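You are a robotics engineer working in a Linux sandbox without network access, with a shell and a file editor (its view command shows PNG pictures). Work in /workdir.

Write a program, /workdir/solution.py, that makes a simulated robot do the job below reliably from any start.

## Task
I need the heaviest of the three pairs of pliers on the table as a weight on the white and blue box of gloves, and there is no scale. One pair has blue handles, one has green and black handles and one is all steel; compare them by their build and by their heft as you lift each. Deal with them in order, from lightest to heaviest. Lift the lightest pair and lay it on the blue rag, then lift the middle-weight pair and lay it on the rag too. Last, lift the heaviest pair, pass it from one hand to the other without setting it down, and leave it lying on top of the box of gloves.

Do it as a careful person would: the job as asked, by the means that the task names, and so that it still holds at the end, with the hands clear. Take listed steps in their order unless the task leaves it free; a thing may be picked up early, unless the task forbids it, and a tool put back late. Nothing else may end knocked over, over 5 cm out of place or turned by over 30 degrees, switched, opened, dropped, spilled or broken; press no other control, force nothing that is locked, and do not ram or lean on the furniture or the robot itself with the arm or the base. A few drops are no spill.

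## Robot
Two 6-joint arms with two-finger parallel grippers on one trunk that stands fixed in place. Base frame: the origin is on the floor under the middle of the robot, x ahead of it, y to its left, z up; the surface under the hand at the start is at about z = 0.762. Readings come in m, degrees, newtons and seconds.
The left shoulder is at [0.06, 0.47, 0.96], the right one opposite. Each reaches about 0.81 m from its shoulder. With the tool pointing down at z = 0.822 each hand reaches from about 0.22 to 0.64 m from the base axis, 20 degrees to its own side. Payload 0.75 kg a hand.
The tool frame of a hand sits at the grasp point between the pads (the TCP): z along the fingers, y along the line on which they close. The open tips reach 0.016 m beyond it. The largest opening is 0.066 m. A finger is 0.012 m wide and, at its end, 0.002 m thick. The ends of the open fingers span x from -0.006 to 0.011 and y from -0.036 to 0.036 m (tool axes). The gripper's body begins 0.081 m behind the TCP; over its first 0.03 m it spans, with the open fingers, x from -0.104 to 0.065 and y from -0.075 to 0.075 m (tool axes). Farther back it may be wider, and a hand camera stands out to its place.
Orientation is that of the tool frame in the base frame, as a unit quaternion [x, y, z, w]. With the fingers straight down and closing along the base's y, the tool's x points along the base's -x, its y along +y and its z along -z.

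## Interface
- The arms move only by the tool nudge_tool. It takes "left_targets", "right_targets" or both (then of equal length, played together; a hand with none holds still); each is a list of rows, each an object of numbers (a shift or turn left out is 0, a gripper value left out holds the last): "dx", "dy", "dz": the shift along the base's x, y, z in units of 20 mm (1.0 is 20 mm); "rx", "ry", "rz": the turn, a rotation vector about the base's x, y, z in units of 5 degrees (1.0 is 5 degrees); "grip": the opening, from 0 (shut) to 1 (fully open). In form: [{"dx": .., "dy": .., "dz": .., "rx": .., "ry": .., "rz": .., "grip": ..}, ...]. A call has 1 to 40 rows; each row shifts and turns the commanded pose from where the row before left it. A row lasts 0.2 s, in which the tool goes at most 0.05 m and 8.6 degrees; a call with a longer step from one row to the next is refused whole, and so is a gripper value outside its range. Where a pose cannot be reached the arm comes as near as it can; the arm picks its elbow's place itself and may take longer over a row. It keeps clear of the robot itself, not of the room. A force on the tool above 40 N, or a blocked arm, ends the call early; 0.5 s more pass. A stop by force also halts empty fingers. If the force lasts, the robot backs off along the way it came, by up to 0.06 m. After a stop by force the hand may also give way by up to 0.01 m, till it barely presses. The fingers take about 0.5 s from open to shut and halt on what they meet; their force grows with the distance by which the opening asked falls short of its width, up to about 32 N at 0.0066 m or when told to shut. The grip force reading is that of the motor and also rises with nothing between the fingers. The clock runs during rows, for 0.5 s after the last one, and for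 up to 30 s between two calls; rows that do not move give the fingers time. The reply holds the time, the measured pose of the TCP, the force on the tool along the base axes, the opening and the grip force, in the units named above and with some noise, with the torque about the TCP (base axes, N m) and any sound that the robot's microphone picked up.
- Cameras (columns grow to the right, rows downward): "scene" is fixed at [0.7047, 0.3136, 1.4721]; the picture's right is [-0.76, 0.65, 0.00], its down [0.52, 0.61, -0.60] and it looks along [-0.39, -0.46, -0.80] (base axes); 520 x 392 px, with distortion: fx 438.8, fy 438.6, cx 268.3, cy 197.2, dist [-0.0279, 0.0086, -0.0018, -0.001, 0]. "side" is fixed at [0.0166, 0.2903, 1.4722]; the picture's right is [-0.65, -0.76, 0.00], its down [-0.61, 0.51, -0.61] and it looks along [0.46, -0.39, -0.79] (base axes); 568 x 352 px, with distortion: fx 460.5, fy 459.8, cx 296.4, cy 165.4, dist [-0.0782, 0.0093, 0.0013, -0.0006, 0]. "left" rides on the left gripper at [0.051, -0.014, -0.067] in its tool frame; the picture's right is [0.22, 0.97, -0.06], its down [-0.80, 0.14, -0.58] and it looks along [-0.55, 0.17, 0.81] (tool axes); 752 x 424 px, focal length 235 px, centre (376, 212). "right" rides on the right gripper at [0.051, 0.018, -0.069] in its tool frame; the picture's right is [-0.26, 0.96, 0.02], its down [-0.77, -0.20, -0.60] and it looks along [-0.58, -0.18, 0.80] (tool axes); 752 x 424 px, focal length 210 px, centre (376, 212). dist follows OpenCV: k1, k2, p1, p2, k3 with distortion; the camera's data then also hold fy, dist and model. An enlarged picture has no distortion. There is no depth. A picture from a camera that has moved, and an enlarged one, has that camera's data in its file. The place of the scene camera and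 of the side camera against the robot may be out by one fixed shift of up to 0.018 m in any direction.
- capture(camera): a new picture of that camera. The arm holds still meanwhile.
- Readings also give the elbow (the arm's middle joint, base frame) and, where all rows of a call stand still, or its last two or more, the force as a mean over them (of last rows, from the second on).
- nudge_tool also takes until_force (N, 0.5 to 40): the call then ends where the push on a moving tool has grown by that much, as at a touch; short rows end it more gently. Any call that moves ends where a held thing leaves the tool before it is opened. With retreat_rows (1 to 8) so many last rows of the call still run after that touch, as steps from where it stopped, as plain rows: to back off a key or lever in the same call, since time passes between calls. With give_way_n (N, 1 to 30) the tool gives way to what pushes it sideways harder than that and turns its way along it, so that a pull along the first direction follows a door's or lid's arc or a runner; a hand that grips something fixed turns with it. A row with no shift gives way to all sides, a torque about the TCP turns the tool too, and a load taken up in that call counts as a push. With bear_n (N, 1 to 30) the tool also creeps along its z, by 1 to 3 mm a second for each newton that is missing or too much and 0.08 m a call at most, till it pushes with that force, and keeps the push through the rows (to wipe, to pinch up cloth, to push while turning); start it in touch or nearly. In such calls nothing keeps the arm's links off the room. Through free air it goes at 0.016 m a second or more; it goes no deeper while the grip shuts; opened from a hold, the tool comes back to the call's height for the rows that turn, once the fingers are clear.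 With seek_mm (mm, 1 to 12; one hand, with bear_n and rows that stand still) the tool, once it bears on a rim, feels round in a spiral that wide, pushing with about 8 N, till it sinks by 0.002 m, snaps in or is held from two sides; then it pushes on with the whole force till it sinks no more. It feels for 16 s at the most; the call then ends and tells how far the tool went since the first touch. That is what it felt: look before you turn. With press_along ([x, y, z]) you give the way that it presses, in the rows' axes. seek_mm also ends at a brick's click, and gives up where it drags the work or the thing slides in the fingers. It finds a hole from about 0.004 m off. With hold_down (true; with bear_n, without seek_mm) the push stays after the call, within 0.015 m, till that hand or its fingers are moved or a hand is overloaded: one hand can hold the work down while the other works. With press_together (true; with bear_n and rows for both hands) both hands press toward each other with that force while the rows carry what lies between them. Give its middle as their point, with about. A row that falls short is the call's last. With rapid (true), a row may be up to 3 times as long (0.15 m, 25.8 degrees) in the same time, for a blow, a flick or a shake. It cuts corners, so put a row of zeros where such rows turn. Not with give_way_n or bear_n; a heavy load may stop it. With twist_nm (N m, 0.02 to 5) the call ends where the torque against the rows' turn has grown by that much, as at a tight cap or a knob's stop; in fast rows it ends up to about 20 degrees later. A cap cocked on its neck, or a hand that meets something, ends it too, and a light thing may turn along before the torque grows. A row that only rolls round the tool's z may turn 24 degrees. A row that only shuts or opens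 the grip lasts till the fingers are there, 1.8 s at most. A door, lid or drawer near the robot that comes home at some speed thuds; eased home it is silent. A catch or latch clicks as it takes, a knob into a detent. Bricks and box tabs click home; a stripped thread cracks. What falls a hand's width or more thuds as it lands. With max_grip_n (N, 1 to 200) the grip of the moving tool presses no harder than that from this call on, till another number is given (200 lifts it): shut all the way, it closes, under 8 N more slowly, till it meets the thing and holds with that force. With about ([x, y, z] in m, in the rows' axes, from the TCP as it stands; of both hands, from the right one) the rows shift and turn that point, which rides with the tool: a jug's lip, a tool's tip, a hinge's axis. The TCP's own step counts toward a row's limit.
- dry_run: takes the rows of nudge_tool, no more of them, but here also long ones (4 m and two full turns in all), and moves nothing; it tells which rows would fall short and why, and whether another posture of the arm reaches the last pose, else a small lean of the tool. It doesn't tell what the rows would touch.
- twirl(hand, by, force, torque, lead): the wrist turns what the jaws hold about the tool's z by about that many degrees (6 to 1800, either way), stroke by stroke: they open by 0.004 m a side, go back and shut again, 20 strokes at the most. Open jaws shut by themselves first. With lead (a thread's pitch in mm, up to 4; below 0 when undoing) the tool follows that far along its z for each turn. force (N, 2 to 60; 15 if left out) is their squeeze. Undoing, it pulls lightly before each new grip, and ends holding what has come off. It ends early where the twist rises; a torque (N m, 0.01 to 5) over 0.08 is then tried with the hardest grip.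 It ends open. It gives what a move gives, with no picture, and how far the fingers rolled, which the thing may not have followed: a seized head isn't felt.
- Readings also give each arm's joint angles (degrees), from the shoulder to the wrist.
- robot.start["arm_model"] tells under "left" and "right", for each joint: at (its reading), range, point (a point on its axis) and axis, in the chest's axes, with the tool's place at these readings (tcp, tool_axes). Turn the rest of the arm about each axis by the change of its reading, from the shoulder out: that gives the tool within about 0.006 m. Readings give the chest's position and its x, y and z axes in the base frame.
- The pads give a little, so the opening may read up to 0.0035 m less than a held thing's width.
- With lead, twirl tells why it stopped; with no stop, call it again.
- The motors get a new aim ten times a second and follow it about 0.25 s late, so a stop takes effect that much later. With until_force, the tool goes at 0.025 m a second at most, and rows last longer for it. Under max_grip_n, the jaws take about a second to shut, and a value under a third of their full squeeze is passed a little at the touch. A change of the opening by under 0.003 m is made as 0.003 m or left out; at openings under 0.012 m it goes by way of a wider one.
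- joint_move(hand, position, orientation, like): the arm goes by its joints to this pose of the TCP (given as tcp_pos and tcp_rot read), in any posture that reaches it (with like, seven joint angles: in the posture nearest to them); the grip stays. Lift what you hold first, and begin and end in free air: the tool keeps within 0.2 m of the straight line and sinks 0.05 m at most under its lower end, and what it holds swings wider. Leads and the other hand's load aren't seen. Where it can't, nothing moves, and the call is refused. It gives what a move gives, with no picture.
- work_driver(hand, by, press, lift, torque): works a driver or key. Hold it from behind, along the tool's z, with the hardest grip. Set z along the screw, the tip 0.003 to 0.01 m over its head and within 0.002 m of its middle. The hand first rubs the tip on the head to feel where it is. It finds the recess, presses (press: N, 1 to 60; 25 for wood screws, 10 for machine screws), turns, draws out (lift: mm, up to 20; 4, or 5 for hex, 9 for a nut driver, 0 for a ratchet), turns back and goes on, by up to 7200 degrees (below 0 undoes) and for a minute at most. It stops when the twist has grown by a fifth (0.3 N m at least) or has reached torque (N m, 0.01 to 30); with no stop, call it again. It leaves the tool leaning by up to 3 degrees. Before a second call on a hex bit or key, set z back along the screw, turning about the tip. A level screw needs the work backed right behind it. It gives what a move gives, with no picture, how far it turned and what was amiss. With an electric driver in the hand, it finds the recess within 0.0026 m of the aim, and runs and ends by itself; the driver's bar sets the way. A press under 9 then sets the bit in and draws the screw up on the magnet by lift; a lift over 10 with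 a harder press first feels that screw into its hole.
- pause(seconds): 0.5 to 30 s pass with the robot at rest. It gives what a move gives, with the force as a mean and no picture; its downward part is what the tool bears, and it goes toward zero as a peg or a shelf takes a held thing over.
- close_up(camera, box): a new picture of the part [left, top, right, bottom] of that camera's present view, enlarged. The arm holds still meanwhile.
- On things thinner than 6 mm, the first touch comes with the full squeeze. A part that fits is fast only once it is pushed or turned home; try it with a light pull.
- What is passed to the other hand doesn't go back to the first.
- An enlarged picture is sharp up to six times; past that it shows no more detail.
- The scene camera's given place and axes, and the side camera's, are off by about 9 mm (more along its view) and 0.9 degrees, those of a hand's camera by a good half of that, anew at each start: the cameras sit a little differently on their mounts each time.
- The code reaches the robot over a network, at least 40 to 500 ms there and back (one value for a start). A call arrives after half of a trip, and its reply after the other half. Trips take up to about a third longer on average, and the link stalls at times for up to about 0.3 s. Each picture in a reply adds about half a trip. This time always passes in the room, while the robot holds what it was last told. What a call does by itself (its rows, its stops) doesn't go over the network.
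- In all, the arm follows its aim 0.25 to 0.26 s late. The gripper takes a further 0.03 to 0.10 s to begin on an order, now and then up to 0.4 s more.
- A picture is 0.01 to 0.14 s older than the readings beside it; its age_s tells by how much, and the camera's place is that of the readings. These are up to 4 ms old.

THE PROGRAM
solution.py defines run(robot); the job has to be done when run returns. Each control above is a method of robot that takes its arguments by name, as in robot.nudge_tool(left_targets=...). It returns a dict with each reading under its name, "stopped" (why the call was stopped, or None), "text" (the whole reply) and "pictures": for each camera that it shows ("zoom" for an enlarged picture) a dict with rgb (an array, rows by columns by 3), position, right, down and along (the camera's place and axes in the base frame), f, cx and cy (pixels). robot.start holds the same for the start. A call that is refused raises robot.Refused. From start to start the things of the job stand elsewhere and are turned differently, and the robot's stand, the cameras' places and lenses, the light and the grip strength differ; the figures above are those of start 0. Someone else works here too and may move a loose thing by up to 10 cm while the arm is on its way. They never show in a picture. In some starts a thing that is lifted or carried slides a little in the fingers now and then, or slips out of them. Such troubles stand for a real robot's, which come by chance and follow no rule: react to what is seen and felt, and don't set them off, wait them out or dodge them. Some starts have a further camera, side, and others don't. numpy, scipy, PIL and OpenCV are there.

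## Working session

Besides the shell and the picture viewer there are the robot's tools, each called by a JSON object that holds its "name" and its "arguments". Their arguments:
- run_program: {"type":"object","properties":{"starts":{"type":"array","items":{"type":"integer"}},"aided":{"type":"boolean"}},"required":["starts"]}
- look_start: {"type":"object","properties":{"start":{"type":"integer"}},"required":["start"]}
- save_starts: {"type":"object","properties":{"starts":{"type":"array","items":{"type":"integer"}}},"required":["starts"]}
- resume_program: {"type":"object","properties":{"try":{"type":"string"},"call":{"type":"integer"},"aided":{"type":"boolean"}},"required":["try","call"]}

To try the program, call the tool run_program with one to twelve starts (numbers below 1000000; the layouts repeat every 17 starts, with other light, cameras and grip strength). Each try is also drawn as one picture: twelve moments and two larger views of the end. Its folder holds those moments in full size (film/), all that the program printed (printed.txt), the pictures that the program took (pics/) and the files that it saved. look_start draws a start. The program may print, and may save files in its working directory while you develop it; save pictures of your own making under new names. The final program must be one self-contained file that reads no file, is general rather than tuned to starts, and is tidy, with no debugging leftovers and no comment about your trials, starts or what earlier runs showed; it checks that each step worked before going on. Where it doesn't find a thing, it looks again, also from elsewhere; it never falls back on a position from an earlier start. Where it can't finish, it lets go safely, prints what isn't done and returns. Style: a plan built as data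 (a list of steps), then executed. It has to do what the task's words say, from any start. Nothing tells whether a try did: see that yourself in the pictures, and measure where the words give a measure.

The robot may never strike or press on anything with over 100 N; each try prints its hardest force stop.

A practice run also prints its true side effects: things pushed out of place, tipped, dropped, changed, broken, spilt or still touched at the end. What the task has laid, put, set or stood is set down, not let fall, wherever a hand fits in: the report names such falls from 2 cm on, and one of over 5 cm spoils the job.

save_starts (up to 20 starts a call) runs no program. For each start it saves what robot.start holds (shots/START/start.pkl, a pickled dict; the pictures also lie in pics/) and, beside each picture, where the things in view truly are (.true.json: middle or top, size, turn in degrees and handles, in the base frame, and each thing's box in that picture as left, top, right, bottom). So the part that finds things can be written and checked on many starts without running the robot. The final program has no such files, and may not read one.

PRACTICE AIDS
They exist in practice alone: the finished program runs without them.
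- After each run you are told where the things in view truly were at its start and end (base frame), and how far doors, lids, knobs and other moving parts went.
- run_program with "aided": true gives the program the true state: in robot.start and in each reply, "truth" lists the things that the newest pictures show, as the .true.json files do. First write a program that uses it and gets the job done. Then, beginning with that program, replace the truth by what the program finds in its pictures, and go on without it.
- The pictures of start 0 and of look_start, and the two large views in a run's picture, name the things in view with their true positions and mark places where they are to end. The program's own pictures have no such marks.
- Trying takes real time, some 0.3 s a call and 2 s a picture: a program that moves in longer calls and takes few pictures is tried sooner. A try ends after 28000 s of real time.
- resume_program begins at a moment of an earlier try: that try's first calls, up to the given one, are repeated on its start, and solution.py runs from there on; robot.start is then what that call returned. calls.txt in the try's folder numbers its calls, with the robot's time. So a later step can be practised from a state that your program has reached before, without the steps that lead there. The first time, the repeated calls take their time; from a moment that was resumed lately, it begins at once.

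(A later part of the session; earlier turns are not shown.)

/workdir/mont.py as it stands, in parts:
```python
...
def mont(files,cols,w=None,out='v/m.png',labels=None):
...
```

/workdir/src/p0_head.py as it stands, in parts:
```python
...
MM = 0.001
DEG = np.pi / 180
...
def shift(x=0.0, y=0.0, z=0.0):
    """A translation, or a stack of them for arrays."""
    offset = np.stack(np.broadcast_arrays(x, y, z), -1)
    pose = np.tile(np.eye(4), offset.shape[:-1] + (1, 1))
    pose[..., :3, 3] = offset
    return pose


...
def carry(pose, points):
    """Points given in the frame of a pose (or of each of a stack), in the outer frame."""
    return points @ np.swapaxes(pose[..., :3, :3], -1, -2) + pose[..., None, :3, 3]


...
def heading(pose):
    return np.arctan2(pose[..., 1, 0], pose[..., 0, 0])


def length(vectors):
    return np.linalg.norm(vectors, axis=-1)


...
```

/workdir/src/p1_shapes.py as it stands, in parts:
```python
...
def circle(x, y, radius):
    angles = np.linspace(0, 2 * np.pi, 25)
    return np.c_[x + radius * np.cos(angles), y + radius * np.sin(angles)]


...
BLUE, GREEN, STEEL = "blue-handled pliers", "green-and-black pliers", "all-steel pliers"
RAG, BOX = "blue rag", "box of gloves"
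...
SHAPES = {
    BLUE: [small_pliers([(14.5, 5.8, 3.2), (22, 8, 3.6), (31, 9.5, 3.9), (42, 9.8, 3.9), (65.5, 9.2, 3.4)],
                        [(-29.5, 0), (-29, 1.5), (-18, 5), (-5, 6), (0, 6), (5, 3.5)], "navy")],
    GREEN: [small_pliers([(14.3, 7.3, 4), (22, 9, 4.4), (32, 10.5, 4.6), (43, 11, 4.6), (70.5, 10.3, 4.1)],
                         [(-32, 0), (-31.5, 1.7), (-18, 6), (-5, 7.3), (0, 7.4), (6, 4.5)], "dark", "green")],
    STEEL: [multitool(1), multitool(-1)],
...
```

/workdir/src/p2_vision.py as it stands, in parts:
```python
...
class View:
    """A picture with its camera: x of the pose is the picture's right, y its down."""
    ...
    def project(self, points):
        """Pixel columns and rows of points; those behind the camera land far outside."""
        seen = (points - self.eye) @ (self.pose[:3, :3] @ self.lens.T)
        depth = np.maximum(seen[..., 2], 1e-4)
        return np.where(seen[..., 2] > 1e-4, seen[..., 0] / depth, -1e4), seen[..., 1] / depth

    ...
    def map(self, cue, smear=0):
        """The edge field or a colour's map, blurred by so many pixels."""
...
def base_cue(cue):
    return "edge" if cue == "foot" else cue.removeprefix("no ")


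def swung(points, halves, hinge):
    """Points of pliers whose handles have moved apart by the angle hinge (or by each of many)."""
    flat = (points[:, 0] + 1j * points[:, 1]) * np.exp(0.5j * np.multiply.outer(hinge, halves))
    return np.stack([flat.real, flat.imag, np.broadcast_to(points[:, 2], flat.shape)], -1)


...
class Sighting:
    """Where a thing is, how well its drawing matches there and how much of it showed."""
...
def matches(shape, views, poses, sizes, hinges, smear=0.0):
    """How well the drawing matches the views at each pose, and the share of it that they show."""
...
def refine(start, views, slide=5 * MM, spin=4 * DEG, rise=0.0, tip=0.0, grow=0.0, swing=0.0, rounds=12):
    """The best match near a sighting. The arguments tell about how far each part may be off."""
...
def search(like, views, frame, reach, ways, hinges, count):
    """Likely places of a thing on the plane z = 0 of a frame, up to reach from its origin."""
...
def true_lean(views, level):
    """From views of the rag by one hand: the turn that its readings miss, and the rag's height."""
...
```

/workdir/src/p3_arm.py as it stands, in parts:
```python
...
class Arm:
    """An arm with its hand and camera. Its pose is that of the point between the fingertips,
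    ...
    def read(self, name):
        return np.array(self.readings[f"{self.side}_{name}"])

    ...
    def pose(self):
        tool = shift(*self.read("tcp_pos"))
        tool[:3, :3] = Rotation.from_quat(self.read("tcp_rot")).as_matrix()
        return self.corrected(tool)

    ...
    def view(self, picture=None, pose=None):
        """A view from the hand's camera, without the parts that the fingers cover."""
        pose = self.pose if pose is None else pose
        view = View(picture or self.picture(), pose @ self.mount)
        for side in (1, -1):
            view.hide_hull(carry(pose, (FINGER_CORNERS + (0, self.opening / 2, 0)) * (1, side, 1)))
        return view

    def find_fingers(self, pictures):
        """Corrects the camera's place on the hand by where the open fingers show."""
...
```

```bash
cd /workdir && python3 - <<'E'
import pickle
s,log=pickle.load(open('runs/008_start17/log.pkl','rb'))
for t in s['truth']: print(t)
for i,(n,k,r) in enumerate(log):
    if n=='capture': print(i,n,k,r.keys(), [t['name'] for t in r.get('truth',[])])
E
cat mont.py lib0.py
```

```text
{'name': 'small blue pliers', 'centre': [0.441, 0.041, 0.766], 'size': [0.099, 0.02, 0.008], 'yaw': 69.0, 'tilt': 1, 'foot_top_z': [0.761, 0.771]}
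{'name': 'blue rag', 'centre': [0.41, 0.184, 0.766], 'corners': [[0.493, 0.113, 0.769], [0.479, 0.269, 0.766], [0.322, 0.258, 0.765], [0.337, 0.101, 0.766]], 'top_z': 0.769, 'own_corners': [[0.322, 0.258, 0.765], [0.337, 0.101, 0.766], [0.493, 0.113, 0.769], [0.479, 0.269, 0.766]], 'lies_open': 1.0}
{'name': 'green handled pliers', 'centre': [0.37, -0.062, 0.767], 'size': [0.107, 0.023, 0.01], 'yaw': 84.0, 'tilt': 1, 'foot_top_z': [0.761, 0.773]}
{'name': 'multitool pliers', 'centre': [0.563, 0.122, 0.77], 'size': [0.113, 0.097, 0.016], 'yaw': 77.0, 'tilt': 0, 'foot_top_z': [0.762, 0.778]}
{'name': 'box of nitrile gloves', 'centre': [0.478, -0.164, 0.795], 'size': [0.215, 0.122, 0.066], 'yaw': -97.0, 'tilt': 0, 'foot_top_z': [0.762, 0.828]}
{'name': 'green handled pliers handle', 'centre': [0.36, -0.052, 0.767], 'moves': 'turns', 'axis': [0.0, -0.02, 1.0], 'pivot': [0.364, -0.083, 0.767], 'now': 0.0, 'shut_open': [0.0, 32.0]}
{'name': 'small blue pliers handle', 'centre': [0.435, 0.053, 0.766], 'moves': 'turns', 'axis': [-0.01, -0.02, 1.0], 'pivot': [0.43, 0.024, 0.766], 'now': 0.0, 'shut_open': [0.0, 32.0]}
{'name': 'cleaner spray trigger', 'centre': [0.702, 0.24, 0.943], 'handles': [[0.705, 0.247, 0.937]], 'moves': 'turns', 'axis': [-0.91, 0.4, 0.0], 'pivot': [0.7, 0.237, 0.965], 'now': -0.0, 'shut_open': [0.0, 20.0]}
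{'name': 'multitool handle', 'centre': [0.616, 0.133, 0.771], 'moves': 'turns', 'axis': [0.0, 0.0, 1.0], 'pivot': [0.58, 0.099, 0.771], 'now': 0.0, 'shut_open': [42.0, 0.0]}
{'name': 'folded used tissue', 'centre': [0.404, -0.355, 0.767], 'corners': [[0.437, -0.342, 0.766], [0.396, -0.322, 0.765], [0.373, -0.372, 0.765], [0.411, -0.391, 0.768]], 'top_z': 0.775, 'own_corners': [[0.398, -0.322, 0.765], [0.396, -0.322, 0.765], [0.395, -0.323, 0.766], [0.398, -0.323, 0.766]], 'lies_open': 0.29}
{'name': 'cleaner spray', 'centre': [0.689, 0.212, 0.875], 'size': [0.099, 0.052, 0.225], 'yaw': -114.0, 'tilt': 0, 'foot_top_z': [0.762, 0.987]}
{'name': 'sandpaper sheet', 'centre': [0.57, -0.305, 0.763], 'corners': [[0.626, -0.301, 0.763], [0.569, -0.248, 0.763], [0.513, -0.309, 0.763], [0.57, -0.362, 0.763]], 'top_z': 0.763, 'own_corners': [[0.569, -0.248, 0.763], [0.513, -0.309, 0.763], [0.57, -0.362, 0.763], [0.626, -0.301, 0.763]], 'lies_open': 1.0}
{'name': 'open reel housing', 'centre': [0.457, -0.412, 0.773], 'size': [0.107, 0.093, 0.017], 'yaw': -117.0, 'tilt': 0, 'foot_top_z': [0.764, 0.782]}
{'name': 'black reel crank', 'centre': [0.663, -0.205, 0.774], 'handles': [[0.644, -0.199, 0.769]], 'moves': 'turns', 'axis': [-0.42, 0.9, -0.08], 'pivot': [0.71, -0.236, 0.785], 'now': 0.0, 'shut_open': [0.0, 360.0]}
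{'name': 'oil bottle cap', 'centre': [0.764, 0.178, 0.86], 'size': [0.028, 0.027, 0.012], 'yaw': -83.0, 'tilt': 0, 'foot_top_z': [0.854, 0.866]}
5 capture {'camera': 'left'} dict_keys(['stopped', 'text', 'taken', 'truth', 'pictures']) ['small blue pliers', 'blue rag', 'green handled pliers', 'multitool pliers', 'box of nitrile gloves', 'greasy tissue shred', 'greasy tissue shred', 'aluminium work tray', 'sandpaper strip', 'greasy tissue wad', 'greasy tissue shred', 'greasy tissue shred', 'sandpaper strip', 'red screwdriver', 'sandpaper strip', 'spool shaft']
8 capture {'camera': 'left'} dict_keys(['stopped', 'text', 'taken', 'truth', 'pictures']) ['small blue pliers', 'blue rag', 'green handled pliers', 'multitool pliers', 'box of nitrile gloves', 'greasy tissue shred', 'greasy tissue shred', 'aluminium work tray', 'sandpaper strip', 'greasy tissue wad', 'greasy tissue shred', 'greasy tissue shred', 'sandpaper strip', 'red screwdriver', 'sandpaper strip', 'spool shaft']
11 capture {'camera': 'left'} dict_keys(['stopped', 'text', 'taken', 'truth', 'pictures']) ['small blue pliers', 'blue rag', 'green handled pliers', 'multitool pliers', 'box of nitrile gloves', 'greasy tissue shred', 'greasy tissue shred', 'aluminium work tray', 'sandpaper strip', 'greasy tissue wad', 'greasy tissue shred', 'greasy tissue shred', 'sandpaper strip', 'red screwdriver', 'sandpaper strip', 'spool shaft']
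14 capture {'camera': 'left'} dict_keys(['stopped', 'text', 'taken', 'truth', 'pictures']) ['small blue pliers', 'blue rag', 'green handled pliers', 'multitool pliers', 'box of nitrile gloves', 'cleaner spray trigger', 'greasy tissue shred', 'greasy tissue shred', 'aluminium work tray', 'sandpaper strip', 'greasy tissue wad', 'greasy tissue shred', 'greasy tissue shred', 'sandpaper strip', 'red screwdriver', 'cleaner spray']
17 capture {'camera': 'left'} dict_keys(['stopped', 'text', 'taken', 'truth', 'pictures']) ['small blue pliers', 'blue rag', 'green handled pliers', 'multitool pliers', 'box of nitrile gloves', 'greasy tissue shred', 'greasy tissue shred', 'aluminium work tray', 'sandpaper strip', 'greasy tissue wad', 'greasy tissue shred', 'greasy tissue shred', 'sandpaper strip', 'red screwdriver', 'sandpaper strip', 'green handled pliers handle']
26 capture {'camera': 'right'} dict_keys(['stopped', 'text', 'taken', 'truth', 'pictures']) ['small blue pliers', 'blue rag', 'green handled pliers', 'multitool pliers', 'box of nitrile gloves', 'green handled pliers handle', 'small blue pliers handle', 'multitool handle', 'cleaner spray trigger', 'cleaner spray']
29 capture {'camera': 'right'} dict_keys(['stopped', 'text', 'taken', 'truth', 'pictures']) ['small blue pliers', 'blue rag', 'green handled pliers', 'multitool pliers', 'box of nitrile gloves', 'green handled pliers handle', 'small blue pliers handle', 'folded used tissue', 'bit extension', 'sandpaper sheet', 'black reel crank', 'multitool handle']
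32 capture {'camera': 'right'} dict_keys(['stopped', 'text', 'taken', 'truth', 'pictures']) ['small blue pliers', 'blue rag', 'green handled pliers', 'multitool pliers', 'box of nitrile gloves', 'green handled pliers handle', 'small blue pliers handle']
35 capture {'camera': 'right'} dict_keys(['stopped', 'text', 'taken', 'truth', 'pictures']) ['small blue pliers', 'blue rag', 'green handled pliers', 'multitool pliers', 'box of nitrile gloves', 'green handled pliers handle', 'small blue pliers handle', 'folded used tissue', 'bit extension', 'sandpaper sheet', 'black reel crank', 'multitool handle', 'black reel', 'open reel housing']
38 capture {'camera': 'right'} dict_keys(['stopped', 'text', 'taken', 'truth', 'pictures']) ['small blue pliers', 'blue rag', 'green handled pliers', 'multitool pliers', 'box of nitrile gloves', 'green handled pliers handle', 'folded used tissue', 'small blue pliers handle', 'bit extension', 'open reel housing', 'sandpaper sheet']
import sys,cv2,numpy as np
def mont(files,cols,w=None,out='v/m.png',labels=None):
    ims=[cv2.imread(f) if isinstance(f,str) else f for f in files]
    if w: ims=[cv2.resize(i,(w,int(i.shape[0]*w/i.shape[1])),interpolation=cv2.INTER_AREA if w<i.shape[1] else cv2.INTER_CUBIC) for i in ims]
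    H=max(i.shape[0] for i in ims);W=max(i.shape[1] for i in ims)
    rows=(len(ims)+cols-1)//cols
    M=np.zeros((rows*H,cols*W,3),np.uint8)
    for k,i in enumerate(ims):
        i=i.copy()
        if labels: cv2.putText(i,str(labels[k]),(4,16),0,0.55,(0,0,255),2)
        M[k//cols*H:k//cols*H+i.shape[0],k%cols*W:k%cols*W+i.shape[1]]=i
    cv2.imwrite(out,M)
if __name__=='__main__':
    out=sys.argv[1];cols=int(sys.argv[2]);w=int(sys.argv[3]);fs=sys.argv[4:]
    mont(fs,cols,w or None,out,[f[-26:] for f in fs])
import numpy as np, cv2, pickle
from scipy.spatial.transform import Rotation as Rot
np.set_printoptions(precision=4,suppress=True,linewidth=200)
DOWN=np.diag([-1.,1,-1])
def Rz(a): return Rot.from_euler('z',a,degrees=True).as_matrix()
def Ry(a): return Rot.from_euler('y',a,degrees=True).as_matrix()
def Rx(a): return Rot.from_euler('x',a,degrees=True).as_matrix()
def proj(p,X):
    d=np.array(X)-p['position']; z=d@p['along']
    return p['cx']+p['f']*(d@p['right'])/z, p['cy']+p['f']*(d@p['down'])/z
class Arm:
    def __init__(s,robot,h):
        s.robot=robot;s.h=h;s.read(robot.start);s.cp=s.p.copy();s.cR=s.R.copy()
    def read(s,r):
        s.r=r;s.p=np.array(r[s.h+'_tcp_pos']);s.R=Rot.from_quat(r[s.h+'_tcp_rot']).as_matrix()
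        s.F=np.array(r[s.h+'_wrist_force']);s.w=r[s.h+'_gripper_width'];s.q=np.array(r[s.h+'_joint angles'])
    def go(s,p=None,R=None,grip=None,step=0.03,hold=0,**kw):
        p=s.cp if p is None else np.array(p,float);R=s.cR if R is None else R
        rv=Rot.from_matrix(R@s.cR.T).as_rotvec(degrees=True);d=p-s.cp
        n=min(40-hold,max(1,int(np.ceil(max(np.linalg.norm(d)/step,np.linalg.norm(rv)/7)))))
        row=dict(zip(['dx','dy','dz','rx','ry','rz'],map(float,np.r_[d/n/.02,rv/n/5])))
        if grip is not None: row['grip']=grip
        r=s.robot.nudge_tool(**{s.h+'_targets':[row]*n+[{}]*hold},**kw)
        s.cp=p.copy();s.cR=R;s.read(r);return r
    def show(s,tag=''):
        print(tag,'t',s.r['t'],'p',s.p,'err',np.round((s.p-s.cp)*1000,1),np.round(Rot.from_matrix(s.R@s.cR.T).as_rotvec(degrees=True),1),'F',s.F,s.r[s.h+'_wrist_torque'],'w',s.w,s.r[s.h+'_gripper_force'],s.r['stopped'] or '')
def plane_view(p,o,ex,ey,xr,yr,res):
    X,Y=np.meshgrid(np.arange(xr[0],xr[1],res),np.arange(yr[1],yr[0],-res))
    P=np.array(o)+X[...,None]*np.array(ex)+Y[...,None]*np.array(ey)
    u,v=proj(p,P); bad=(P-p['position'])@p['along']<0.01
    u[bad]=-1
    return cv2.remap(p['rgb'],u.astype('f4'),v.astype('f4'),cv2.INTER_CUBIC)
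def grid(o,xr,yr,res,step=.01):
    o=o[...,::-1].copy();g=o.copy()
    for x in np.arange(np.ceil(xr[0]/step),xr[1]/step):
        u=int(round((x*step-xr[0])/res));cv2.line(g,(u,0),(u,9999),(0,0,255) if x==0 else (255,255,0),1)
    for y in np.arange(np.ceil(yr[0]/step),yr[1]/step):
        v=int(round((yr[1]-y*step)/res));cv2.line(g,(0,v),(9999,v),(0,0,255) if y==0 else (255,255,0),1)
    o=cv2.addWeighted(o,.7,g,.3,0)
    for x in np.arange(np.ceil(xr[0]/step),xr[1]/step): cv2.putText(o,str(int(round(x*step*1000))),(int((x*step-xr[0])/res)-8,10),0,.35,(0,0,255))
    for y in np.arange(np.ceil(yr[0]/step),yr[1]/step): cv2.putText(o,str(int(round(y*step*1000))),(0,int((yr[1]-y*step)/res)+4),0,.35,(0,0,255))
    return o
```

```bash
cd /workdir && python3 mont.py v/m.png 3 640 runs/008_start17/pics/0{08,20,24}_left.png runs/008_start17/pics/0{37,48,52}_right.png runs/008_start27/pics/0[0-2][1-9]_left.png
```

```text
(no output)
```

View /workdir/v/m.png

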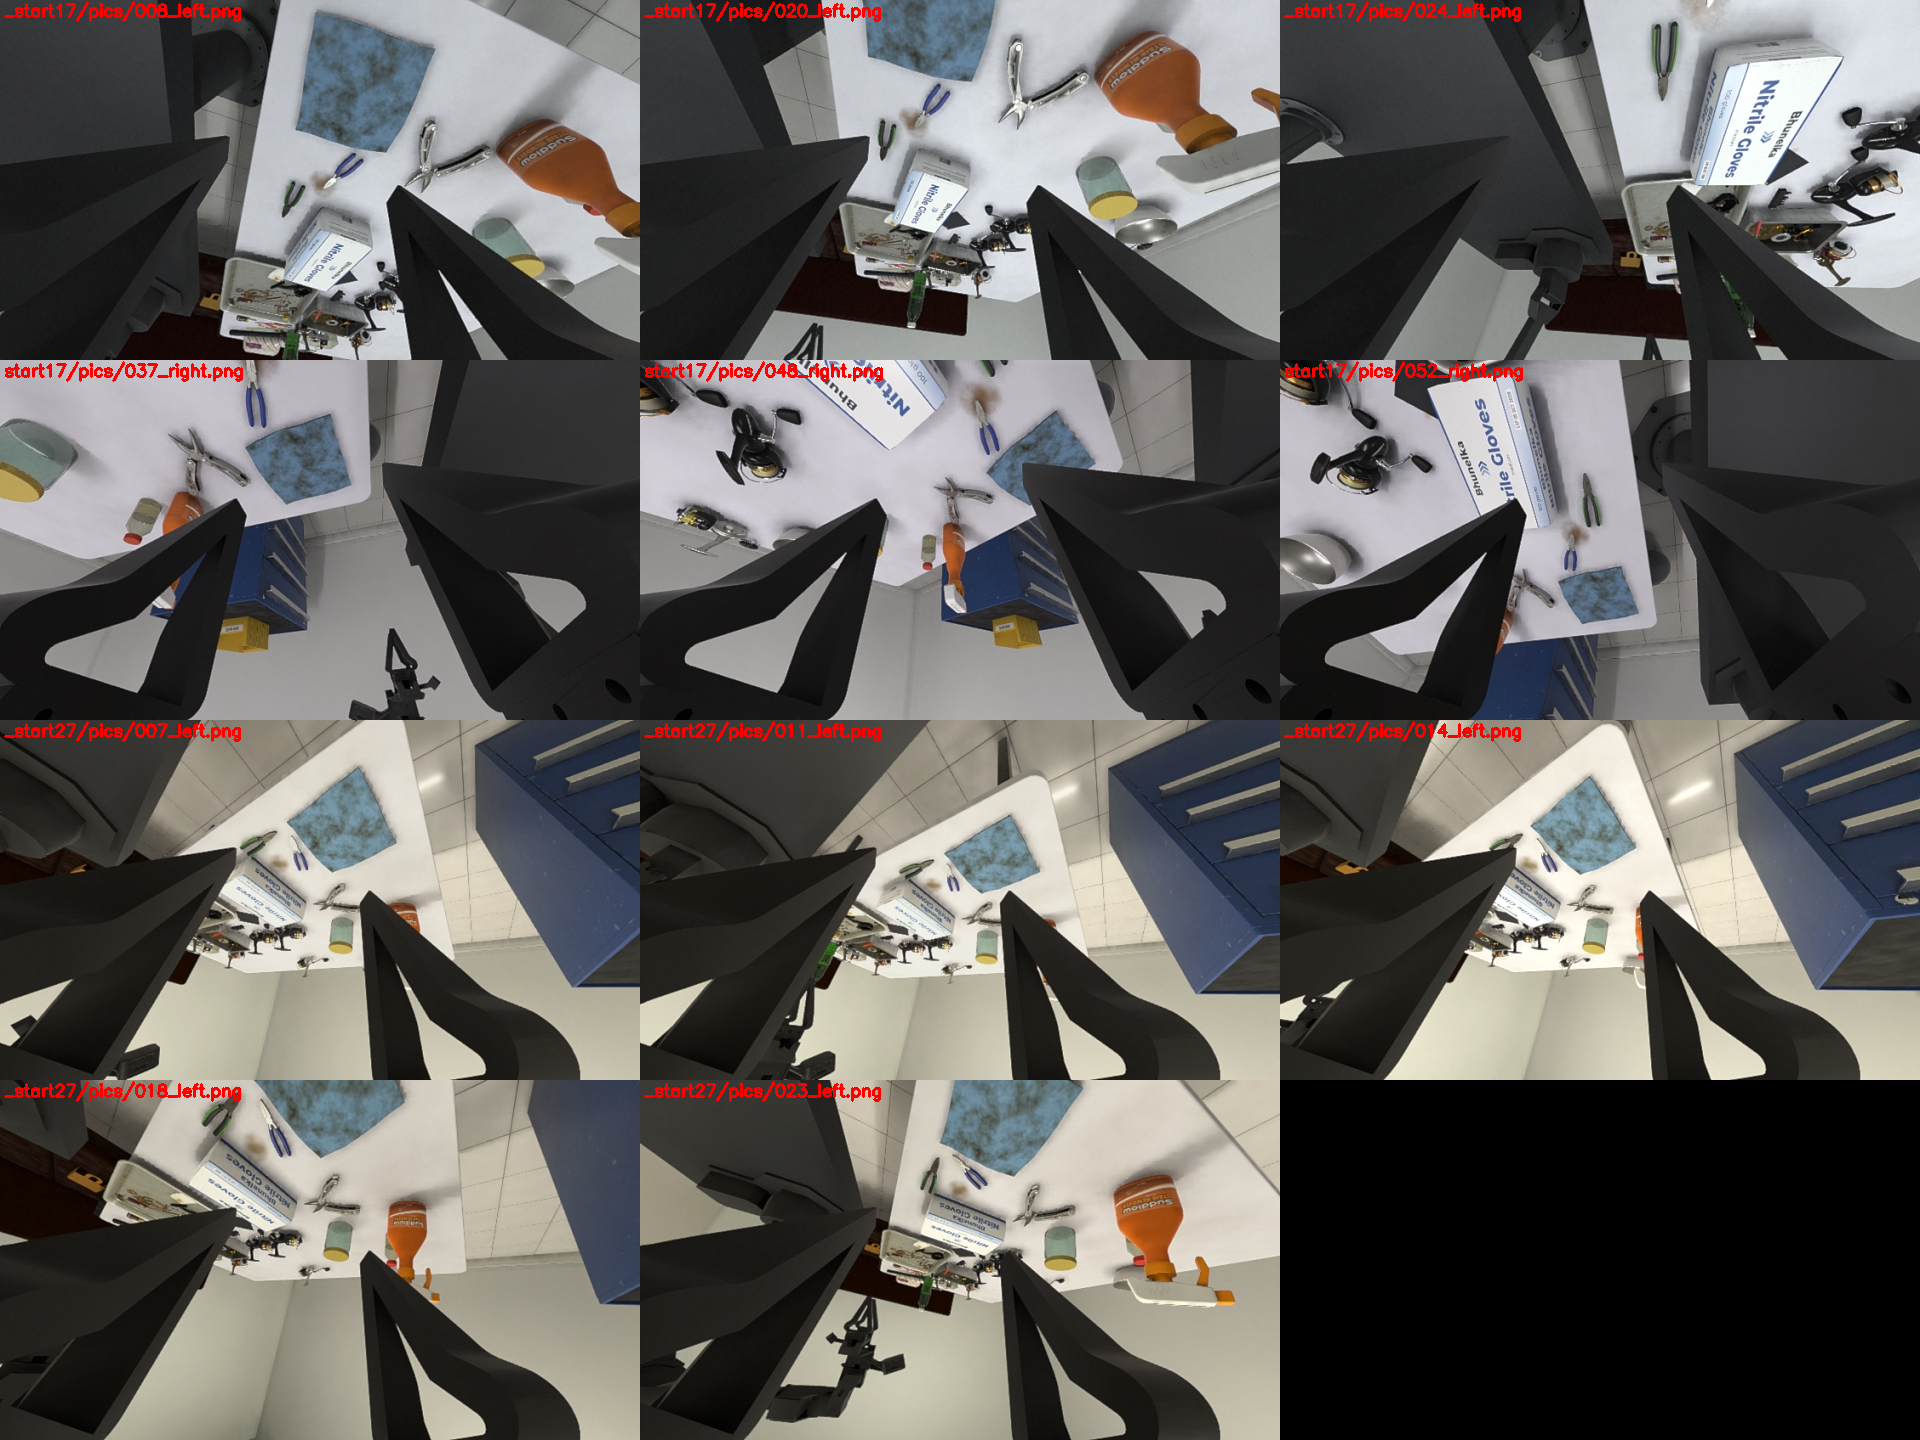

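```bash
cd /workdir && cat > off.py <<'E'
import glob
exec(''.join(open(f).read() for f in sorted(glob.glob('/workdir/src/p*.py'))))
import pickle,os,time,types,json,sys
from mont import mont
np.set_printoptions(precision=2,suppress=True,linewidth=220)
TN={BLUE:'small blue pliers',GREEN:'green handled pliers',STEEL:'multitool pliers',BOX:'box of nitrile gloves',RAG:'blue rag'}
HN={BLUE:'small blue pliers handle',GREEN:'green handled pliers handle',STEEL:'multitool handle'}
def truth_of(st,log,upto=None):
    T={t['name']:t for t in st.get('truth',[])}
    for n,k,r in log[:upto]:
        if isinstance(r,dict):
            for t in r.get('truth',[]) or []: T[t['name']]=t
    return T
def true_xy(T,name):
    if name in HN:
        return np.array(T[HN[name]]['pivot']) if HN[name] in T else None
    return np.array(T[TN[name]]['centre'])
def shots_of(st,log):
    rd=dict(st);out=[]
    for i,(n,k,r) in enumerate(log):
        if n=='capture': out.append((i,k['camera'],r['pictures'][k['camera']],dict(rd)))
        elif isinstance(r,dict) and 'left_tcp_pos' in r: rd.update(r)
    return out
def draw(view,sightings,scale=1,crop=None,pad=30):
    im=np.clip(view.image[...,::-1]*220,0,255).astype(np.uint8)
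    im=cv2.resize(im,None,fx=scale,fy=scale,interpolation=cv2.INTER_CUBIC)
    al=[]
    for s in sightings:
        e=np.array([base_cue(c)=='edge' and c!='foot' for c in s.shape.cues])
        P=carry(s.pose,swung(s.shape.points,s.shape.halves,s.hinge)*s.size)[e]
        u,v=view.project(P);u=(u+.5)*scale-.5;v=(v+.5)*scale-.5
        al.append(np.c_[u,v])
        for a,b in zip(u,v):
            if abs(a)<1e4 and abs(b)<1e4: cv2.circle(im,(int(round(a)),int(round(b))),1 if scale>1 else 0,(0,0,255),-1)
    if crop and al:
        al=np.concatenate(al);c=(al.max(0)+al.min(0))/2;h=int((al.max(0)-al.min(0)).max()/2+pad)
        h=min(h,900)
        im=cv2.resize(cv2.getRectSubPix(im,(2*h,2*h),tuple(map(float,c))),(crop,crop),interpolation=cv2.INTER_AREA)
    return im
E
cat > t3.py <<'E'
exec(open('off.py').read())
C={}
for d in sorted(glob.glob('runs/008*')):
    st,log=pickle.load(open(d+'/log.pkl','rb'));T=truth_of(st,log);sh=shots_of(st,log)
    out={}
    for side in ('left','right'):
        rd=dict(st);a=Arm(types.SimpleNamespace(start=st),side,rd)
        mine=[s for s in sh if s[1]==side]
        a.find_fingers([s[2] for s in mine[:3]])
        def vs():
            V=[]
            for s in mine: rd.update(s[3]);V.append(a.view(s[2]))
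            return V
        a.error[3:],level=true_lean(vs()[:3],.762)
        out[side]=(vs(),level-.005)
    C[int(d.split('start')[1])]=(out,T,[View(st['pictures'][n]) for n in ('scene','side') if n in st['pictures']])
for k,v in C.items(): pickle.dump(v,open(f'v/c{k}.pkl','wb'))
E
time python3 t3.py
cat > t4.py <<'E'
exec(open('off.py').read())
name=eval(sys.argv[1]);ims=[];labs=[]
for f in sorted(glob.glob('v/c*.pkl')):
    out,T,fixed=pickle.load(open(f,'rb'))
    for side,(V,table) in out.items():
        t=time.time();tr=true_xy(T,name)
        if tr is None: continue
        c=np.array(T['blue rag']['centre'])+(0.05,-0.15,0)
        ways=np.arange(0,90 if name==RAG else 360,6 if name in(RAG,BOX) else 8)*DEG
        cand=[s for sh in SHAPES[name] for s in search(Sighting(sh,None),V,shift(c[0],c[1],table),.3,ways,[0],4)]
        t1=time.time()
        res=[refine(s,V,grow=.03,rise=3*MM) for s in cand]
        o=np.argsort([-s.match for s in res]);b=res[o[0]]
        wrong=[s.match for s in res if length(s.pose[:2,3]-tr[:2])>.04]
        print(f[3:5],side[0],'err',np.round((b.pose[:2,3]-tr[:2])*1000),'z',round((b.pose[2,3]-table)*1000),'tab',round((table-T[TN[BOX]]['foot_top_z'][0])*1000),'yaw',round((heading(b.pose)/DEG-T[TN[name]].get('yaw',0)+180)%360-180),'size %.2f m %.2f sh %.2f'%(b.size,b.match,b.shown),'rank',o[0],'c %.2f'%cand[o[0]].match,'2nd %.2f'%res[o[1]].match,'wrong %.2f'%max(wrong,default=0),'t %.1f %.1f'%(t1-t,time.time()-t1))
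E
python3 t4.py RAG; python3 t4.py BLUE
```

```text
17 l err [1. 8.] z -1 tab 9 yaw 4 size 0.99 m 1.02 sh 1.00 rank 0 c 0.96 2nd 0.32 wrong 0.32 t 0.1 0.6
17 r err [-0. -2.] z 0 tab 9 yaw 5 size 0.99 m 1.05 sh 1.00 rank 0 c 0.98 2nd 0.32 wrong 0.32 t 0.1 0.6
18 l err [-0. -1.] z 4 tab 1 yaw 0 size 1.01 m 1.06 sh 0.91 rank 0 c 1.04 2nd 0.34 wrong 0.34 t 0.1 0.6
18 r err [-1.  6.] z 0 tab 6 yaw 1 size 1.00 m 0.92 sh 1.00 rank 0 c 0.93 2nd 0.30 wrong 0.30 t 0.1 0.6
19 l err [-1.  7.] z 2 tab 9 yaw 11 size 0.97 m 1.06 sh 1.00 rank 0 c 0.99 2nd 0.37 wrong 0.37 t 0.1 0.6
19 r err [ -1. -13.] z -3 tab 13 yaw 11 size 0.98 m 1.01 sh 1.00 rank 0 c 0.91 2nd 0.12 wrong 0.12 t 0.1 0.5
20 l err [-1.  4.] z -1 tab 8 yaw 0 size 0.99 m 1.09 sh 1.00 rank 0 c 1.06 2nd 0.37 wrong 0.37 t 0.1 0.5
20 r err [ -3. -15.] z -2 tab 16 yaw 1 size 0.98 m 0.98 sh 1.00 rank 0 c 0.95 2nd 0.30 wrong 0.30 t 0.1 0.5
22 l err [1. 7.] z 3 tab -1 yaw 11 size 1.01 m 1.01 sh 1.00 rank 0 c 0.97 2nd 0.19 wrong 0.19 t 0.1 0.5
22 r err [ -2. -14.] z 1 tab 8 yaw 10 size 0.98 m 1.11 sh 1.00 rank 0 c 1.00 2nd 0.32 wrong 0.32 t 0.1 0.6
23 l err [-5.  4.] z 2 tab 11 yaw 1 size 0.97 m 1.07 sh 1.00 rank 0 c 0.98 2nd 0.36 wrong 0.36 t 0.1 0.6
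23 r err [ 2. -1.] z -3 tab 7 yaw 3 size 1.01 m 1.04 sh 1.00 rank 0 c 0.98 2nd 0.59 wrong 0.33 t 0.1 0.5
25 l err [-3.  9.] z 4 tab 9 yaw 5 size 0.97 m 1.08 sh 1.00 rank 0 c 1.01 2nd 0.19 wrong 0.19 t 0.1 0.6
25 r err [-4. -3.] z -1 tab 10 yaw 6 size 1.01 m 1.02 sh 1.00 rank 0 c 0.96 2nd 0.28 wrong 0.28 t 0.1 0.6
27 l err [ 4. -2.] z -2 tab 3 yaw -1 size 1.01 m 1.06 sh 1.00 rank 0 c 1.04 2nd 0.11 wrong 0.11 t 0.1 0.5
27 r err [1. 5.] z 3 tab 3 yaw -1 size 1.00 m 0.98 sh 1.00 rank 0 c 0.96 2nd 0.35 wrong 0.35 t 0.1 0.5
28 l err [0. 2.] z 3 tab -4 yaw 1 size 1.01 m 1.09 sh 0.99 rank 0 c 1.04 2nd 0.36 wrong 0.36 t 0.1 0.5
28 r err [-2. -8.] z -1 tab 8 yaw 1 size 0.98 m 1.04 sh 1.00 rank 0 c 1.00 2nd 0.32 wrong 0.32 t 0.1 0.5
29 l err [ 2. -3.] z 1 tab -10 yaw 4 size 1.02 m 1.02 sh 1.00 rank 0 c 0.92 2nd 0.30 wrong 0.30 t 0.1 0.5
29 r err [-2. -9.] z -6 tab 15 yaw 2 size 0.99 m 0.87 sh 1.00 rank 0 c 0.87 2nd 0.44 wrong 0.33 t 0.1 0.5
30 l err [-4.  3.] z 1 tab 11 yaw 7 size 0.98 m 1.08 sh 1.00 rank 0 c 0.97 2nd 0.18 wrong 0.18 t 0.1 0.5
30 r err [-10.   8.] z -2 tab -4 yaw 8 size 1.00 m 0.96 sh 1.00 rank 0 c 0.88 2nd 0.09 wrong 0.09 t 0.1 0.5
32 l err [-0.  3.] z -1 tab 5 yaw 2 size 0.99 m 1.10 sh 1.00 rank 0 c 1.04 2nd 0.41 wrong 0.41 t 0.1 0.5
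32 r err [-3. 11.] z -2 tab 5 yaw 3 size 1.02 m 1.09 sh 1.00 rank 0 c 0.98 2nd 0.38 wrong 0.38 t 0.1 0.5
17 l err [ 2. 17.] z 5 tab 9 yaw 1 size 0.97 m 1.15 sh 1.00 rank 0 c 0.89 2nd 0.86 wrong 0.86 t 0.3 0.4
17 r err [0. 0.] z -2 tab 9 yaw 0 size 0.99 m 1.44 sh 1.00 rank 0 c 1.02 2nd 1.11 wrong 1.11 t 0.3 0.4
18 l err [-2. -2.] z 1 tab 1 yaw -1 size 0.98 m 1.18 sh 1.00 rank 0 c 0.96 2nd 0.87 wrong 0.87 t 0.3 0.4
18 r err [0. 7.] z -8 tab 6 yaw 1 size 1.02 m 1.27 sh 1.00 rank 0 c 0.95 2nd 0.93 wrong 0.93 t 0.3 0.4
19 l err [-3. 11.] z 8 tab 9 yaw 0 size 0.96 m 1.20 sh 1.00 rank 0 c 0.86 2nd 1.02 wrong 1.02 t 0.3 0.4
19 r err [ -89. -191.] z -3 tab 13 yaw 89 size 1.02 m 1.14 sh 1.00 rank 0 c 0.79 2nd 0.99 wrong 1.14 t 0.3 0.4
20 l err [-3.  6.] z -5 tab 8 yaw -1 size 1.00 m 1.36 sh 1.00 rank 0 c 0.94 2nd 1.03 wrong 1.03 t 0.3 0.4
20 r err [-0. -7.] z -3 tab 16 yaw 0 size 0.94 m 1.19 sh 1.00 rank 0 c 0.81 2nd 0.96 wrong 0.96 t 0.3 0.5
22 l err [ 6. -4.] z -14 tab -1 yaw 2 size 1.04 m 1.41 sh 1.00 rank 0 c 0.92 2nd 1.00 wrong 1.00 t 0.3 0.4
22 r err [   7. -205.] z 0 tab 8 yaw 9 size 0.97 m 0.57 sh 1.00 rank 3 c 0.53 2nd 0.55 wrong 0.57 t 0.3 0.5
23 l err [-4.  9.] z 0 tab 11 yaw -1 size 0.98 m 1.28 sh 1.00 rank 0 c 1.05 2nd 1.10 wrong 1.10 t 0.3 0.5
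23 r err [-4. -4.] z 3 tab 7 yaw 0 size 1.00 m 1.19 sh 1.00 rank 0 c 0.94 2nd 1.06 wrong 1.06 t 0.3 0.5
25 l err [-4. 13.] z 5 tab 9 yaw 0 size 0.96 m 1.02 sh 1.00 rank 0 c 0.88 2nd 0.82 wrong 0.82 t 0.3 0.5
25 r err [1. 5.] z -12 tab 10 yaw 0 size 0.98 m 1.19 sh 1.00 rank 0 c 0.83 2nd 0.90 wrong 0.90 t 0.3 0.4
27 l err [  7. -12.] z -15 tab 3 yaw 0 size 1.02 m 1.04 sh 1.00 rank 0 c 0.79 2nd 0.90 wrong 0.90 t 0.3 0.4
27 r err [0. 5.] z -4 tab 3 yaw 0 size 1.01 m 1.04 sh 1.00 rank 0 c 0.86 2nd 0.98 wrong 0.98 t 0.3 0.5
28 l err [-2.  2.] z 4 tab -4 yaw -1 size 0.99 m 1.25 sh 1.00 rank 0 c 1.04 2nd 1.00 wrong 1.00 t 0.3 0.4
28 r err [ 0. -4.] z -4 tab 8 yaw 1 size 0.99 m 1.28 sh 1.00 rank 0 c 0.91 2nd 0.90 wrong 0.90 t 0.3 0.4
29 l err [-1. -2.] z -1 tab -10 yaw 3 size 0.97 m 0.90 sh 1.00 rank 0 c 0.69 2nd 0.90 wrong 0.61 t 0.3 0.4
29 r err [0. 1.] z -17 tab 15 yaw 0 size 0.98 m 1.05 sh 1.00 rank 1 c 0.66 2nd 0.81 wrong 0.55 t 0.3 0.4
30 l err [-2.  3.] z -12 tab 11 yaw -1 size 0.98 m 1.36 sh 1.00 rank 0 c 0.90 2nd 1.01 wrong 1.01 t 0.3 0.4
30 r err [-2. 23.] z -19 tab -4 yaw -1 size 1.03 m 1.24 sh 1.00 rank 0 c 0.83 2nd 0.98 wrong 0.98 t 0.3 0.4
32 l err [-1.  5.] z -1 tab 5 yaw -1 size 0.99 m 1.38 sh 1.00 rank 0 c 1.08 2nd 0.97 wrong 0.97 t 0.3 0.4
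32 r err [-2. 11.] z -7 tab 5 yaw 0 size 1.03 m 1.54 sh 1.00 rank 0 c 1.14 2nd 1.11 wrong 1.11 t 0.3 0.4
real	0m18.657s
user	0m21.343s
sys	0m2.154s
```

```bash
cd /workdir && cat > t4.py <<'E'
exec(open('off.py').read())
name=eval(sys.argv[1]);ims=[];labs=[]
def parts(s,V):
    w=s.shape.weights;o=[]
    for c in w:
        s.shape.weights={c:1};o.append(matches(s.shape,V,s.pose[None],np.array([s.size]),np.array([s.hinge]))[0][0])
    s.shape.weights=w;return np.array(o)
for f in sorted(glob.glob('v/c*.pkl')):
    out,T,fixed=pickle.load(open(f,'rb'))
    for side,(V,table) in out.items():
        if len(sys.argv)>2: V=V[:3]
        t=time.time();tr=true_xy(T,name)
        if tr is None: continue
        c=np.array(T['blue rag']['centre'])+(0.05,-0.15,0)
        ways=np.arange(0,90 if name==RAG else 360,6 if name in(RAG,BOX) else 8)*DEG
        cand=[s for sh in SHAPES[name] for s in search(Sighting(sh,None),V,shift(c[0],c[1],table),.3,ways,[0],4)]
        t1=time.time()
        res=[refine(s,V,grow=.02,rise=3*MM) for s in cand]
        good=[s for s in res if length(s.pose[:2,3]-tr[:2])<.04];wrong=[s for s in res if length(s.pose[:2,3]-tr[:2])>.04]
        b=max(good,key=lambda s:s.match,default=None);w=max(wrong,key=lambda s:s.match,default=None)
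        print(f[3:5],side[0],*(('err',np.round((b.pose[:2,3]-tr[:2])*1000).astype(int),'z',round((b.pose[2,3]-table)*1000),'yaw',round((heading(b.pose)/DEG-T[TN[name]].get('yaw',0)+180)%360-180),'sz %.2f m %.2f sh %.1f'%(b.size,b.match,b.shown),parts(b,V)) if b else ('NONE',)),*(('| %.2f'%w.match,parts(w,V)) if w else ()))
        for s in (b,w):
            if s is None: ims.append(np.zeros((150,150,3),np.uint8));labs.append('');continue
            v=max(V,key=lambda v:matches(s.shape,[v],s.pose[None],np.ones(1),np.zeros(1))[1][0]/length(v.eye-s.middle))
            ims.append(draw(v,[s],2,150));labs.append(f[3:5]+side[0])
mont(ims,12,None,'v/m.png',labs)
E
python3 t4.py BLUE 3
```

```text
17 l err [-1 17] z 10 yaw 1 sz 0.97 m 1.05 sh 1.0 [0.8  0.65 0.03] | 0.82 [0.82 0.   0.  ]
17 r err [0 0] z -2 yaw 0 sz 0.99 m 1.53 sh 1.0 [1.14 0.97 0.  ] | 1.10 [0.75 0.88 0.01]
18 l err [-1 -2] z -3 yaw 0 sz 1.03 m 1.49 sh 1.0 [1.09 1.   0.  ] | 1.07 [0.7  0.95 0.02]
18 r err [0 7] z -7 yaw 1 sz 1.02 m 1.37 sh 1.0 [0.99 0.96 0.  ] | 1.11 [0.75 0.91 0.  ]
19 l err [-3 10] z 7 yaw 0 sz 0.96 m 1.54 sh 1.0 [1.14 0.99 0.  ] | 1.07 [0.71 0.9  0.  ]
19 r err [ -2 -12] z -5 yaw 1 sz 0.99 m 1.33 sh 1.0 [1.   0.84 0.  ] | 0.97 [0.66 0.79 0.01]
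20 l err [0 4] z -10 yaw 0 sz 1.01 m 1.41 sh 1.0 [1.04 0.95 0.  ] | 1.01 [0.7  0.81 0.03]
20 r err [ -4 -10] z 0 yaw -2 sz 0.96 m 1.34 sh 1.0 [0.97 0.95 0.02] | 0.97 [0.97 0.   0.  ]
22 l NONE | 0.87 [0.81 0.15 0.01]
22 r NONE | 0.66 [0.66 0.   0.  ]
23 l err [-5 10] z 1 yaw -1 sz 0.97 m 1.31 sh 1.0 [0.93 0.94 0.  ] | 1.10 [0.74 0.89 0.01]
23 r err [-4 -4] z 3 yaw 0 sz 1.00 m 1.49 sh 1.0 [1.09 1.   0.  ] | 1.42 [1.1  0.94 0.15]
25 l err [-6 15] z 6 yaw 2 sz 0.95 m 1.04 sh 1.0 [0.76 0.76 0.06] | 0.82 [0.82 0.   0.  ]
25 r err [0 3] z -9 yaw 0 sz 0.98 m 1.36 sh 1.0 [0.97 0.99 0.  ] | 1.16 [0.82 0.93 0.07]
27 l err [ 12 -16] z -16 yaw 1 sz 1.02 m 1.12 sh 1.0 [0.85 0.69 0.03] | 1.00 [1. 0. 0.]
27 r err [2 6] z -11 yaw 0 sz 1.03 m 1.15 sh 1.0 [0.92 0.69 0.1 ] | 1.05 [1.05 0.   0.  ]
28 l err [-1  3] z 9 yaw 1 sz 1.00 m 1.57 sh 1.0 [1.17 1.   0.  ] | 1.06 [0.7  0.91 0.  ]
28 r err [-3 -5] z 1 yaw 0 sz 0.99 m 1.36 sh 1.0 [0.97 1.   0.  ] | 0.96 [0.61 0.9  0.02]
29 l err [ 6 -7] z -10 yaw 4 sz 1.01 m 0.86 sh 0.7 [0.74 0.33 0.  ] | 0.57 [0.57 0.   0.  ]
29 r err [0 0] z -16 yaw 0 sz 0.97 m 1.24 sh 1.0 [0.9  0.89 0.02] | 0.86 [0.54 0.8  0.01]
30 l err [-5  6] z -1 yaw -1 sz 0.97 m 1.50 sh 1.0 [1.11 0.97 0.  ] | 1.09 [0.75 0.87 0.01]
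30 r err [-4 20] z -18 yaw -1 sz 1.01 m 1.26 sh 1.0 [0.94 0.83 0.04] | 1.04 [1.04 0.   0.  ]
32 l err [-1  2] z -3 yaw -2 sz 0.98 m 1.47 sh 1.0 [1.11 0.92 0.  ] | 0.99 [0.99 0.   0.  ]
32 r err [-2 10] z -7 yaw 0 sz 1.03 m 1.56 sh 1.0 [1.16 1.   0.  ] | 1.13 [0.77 0.93 0.02]
```

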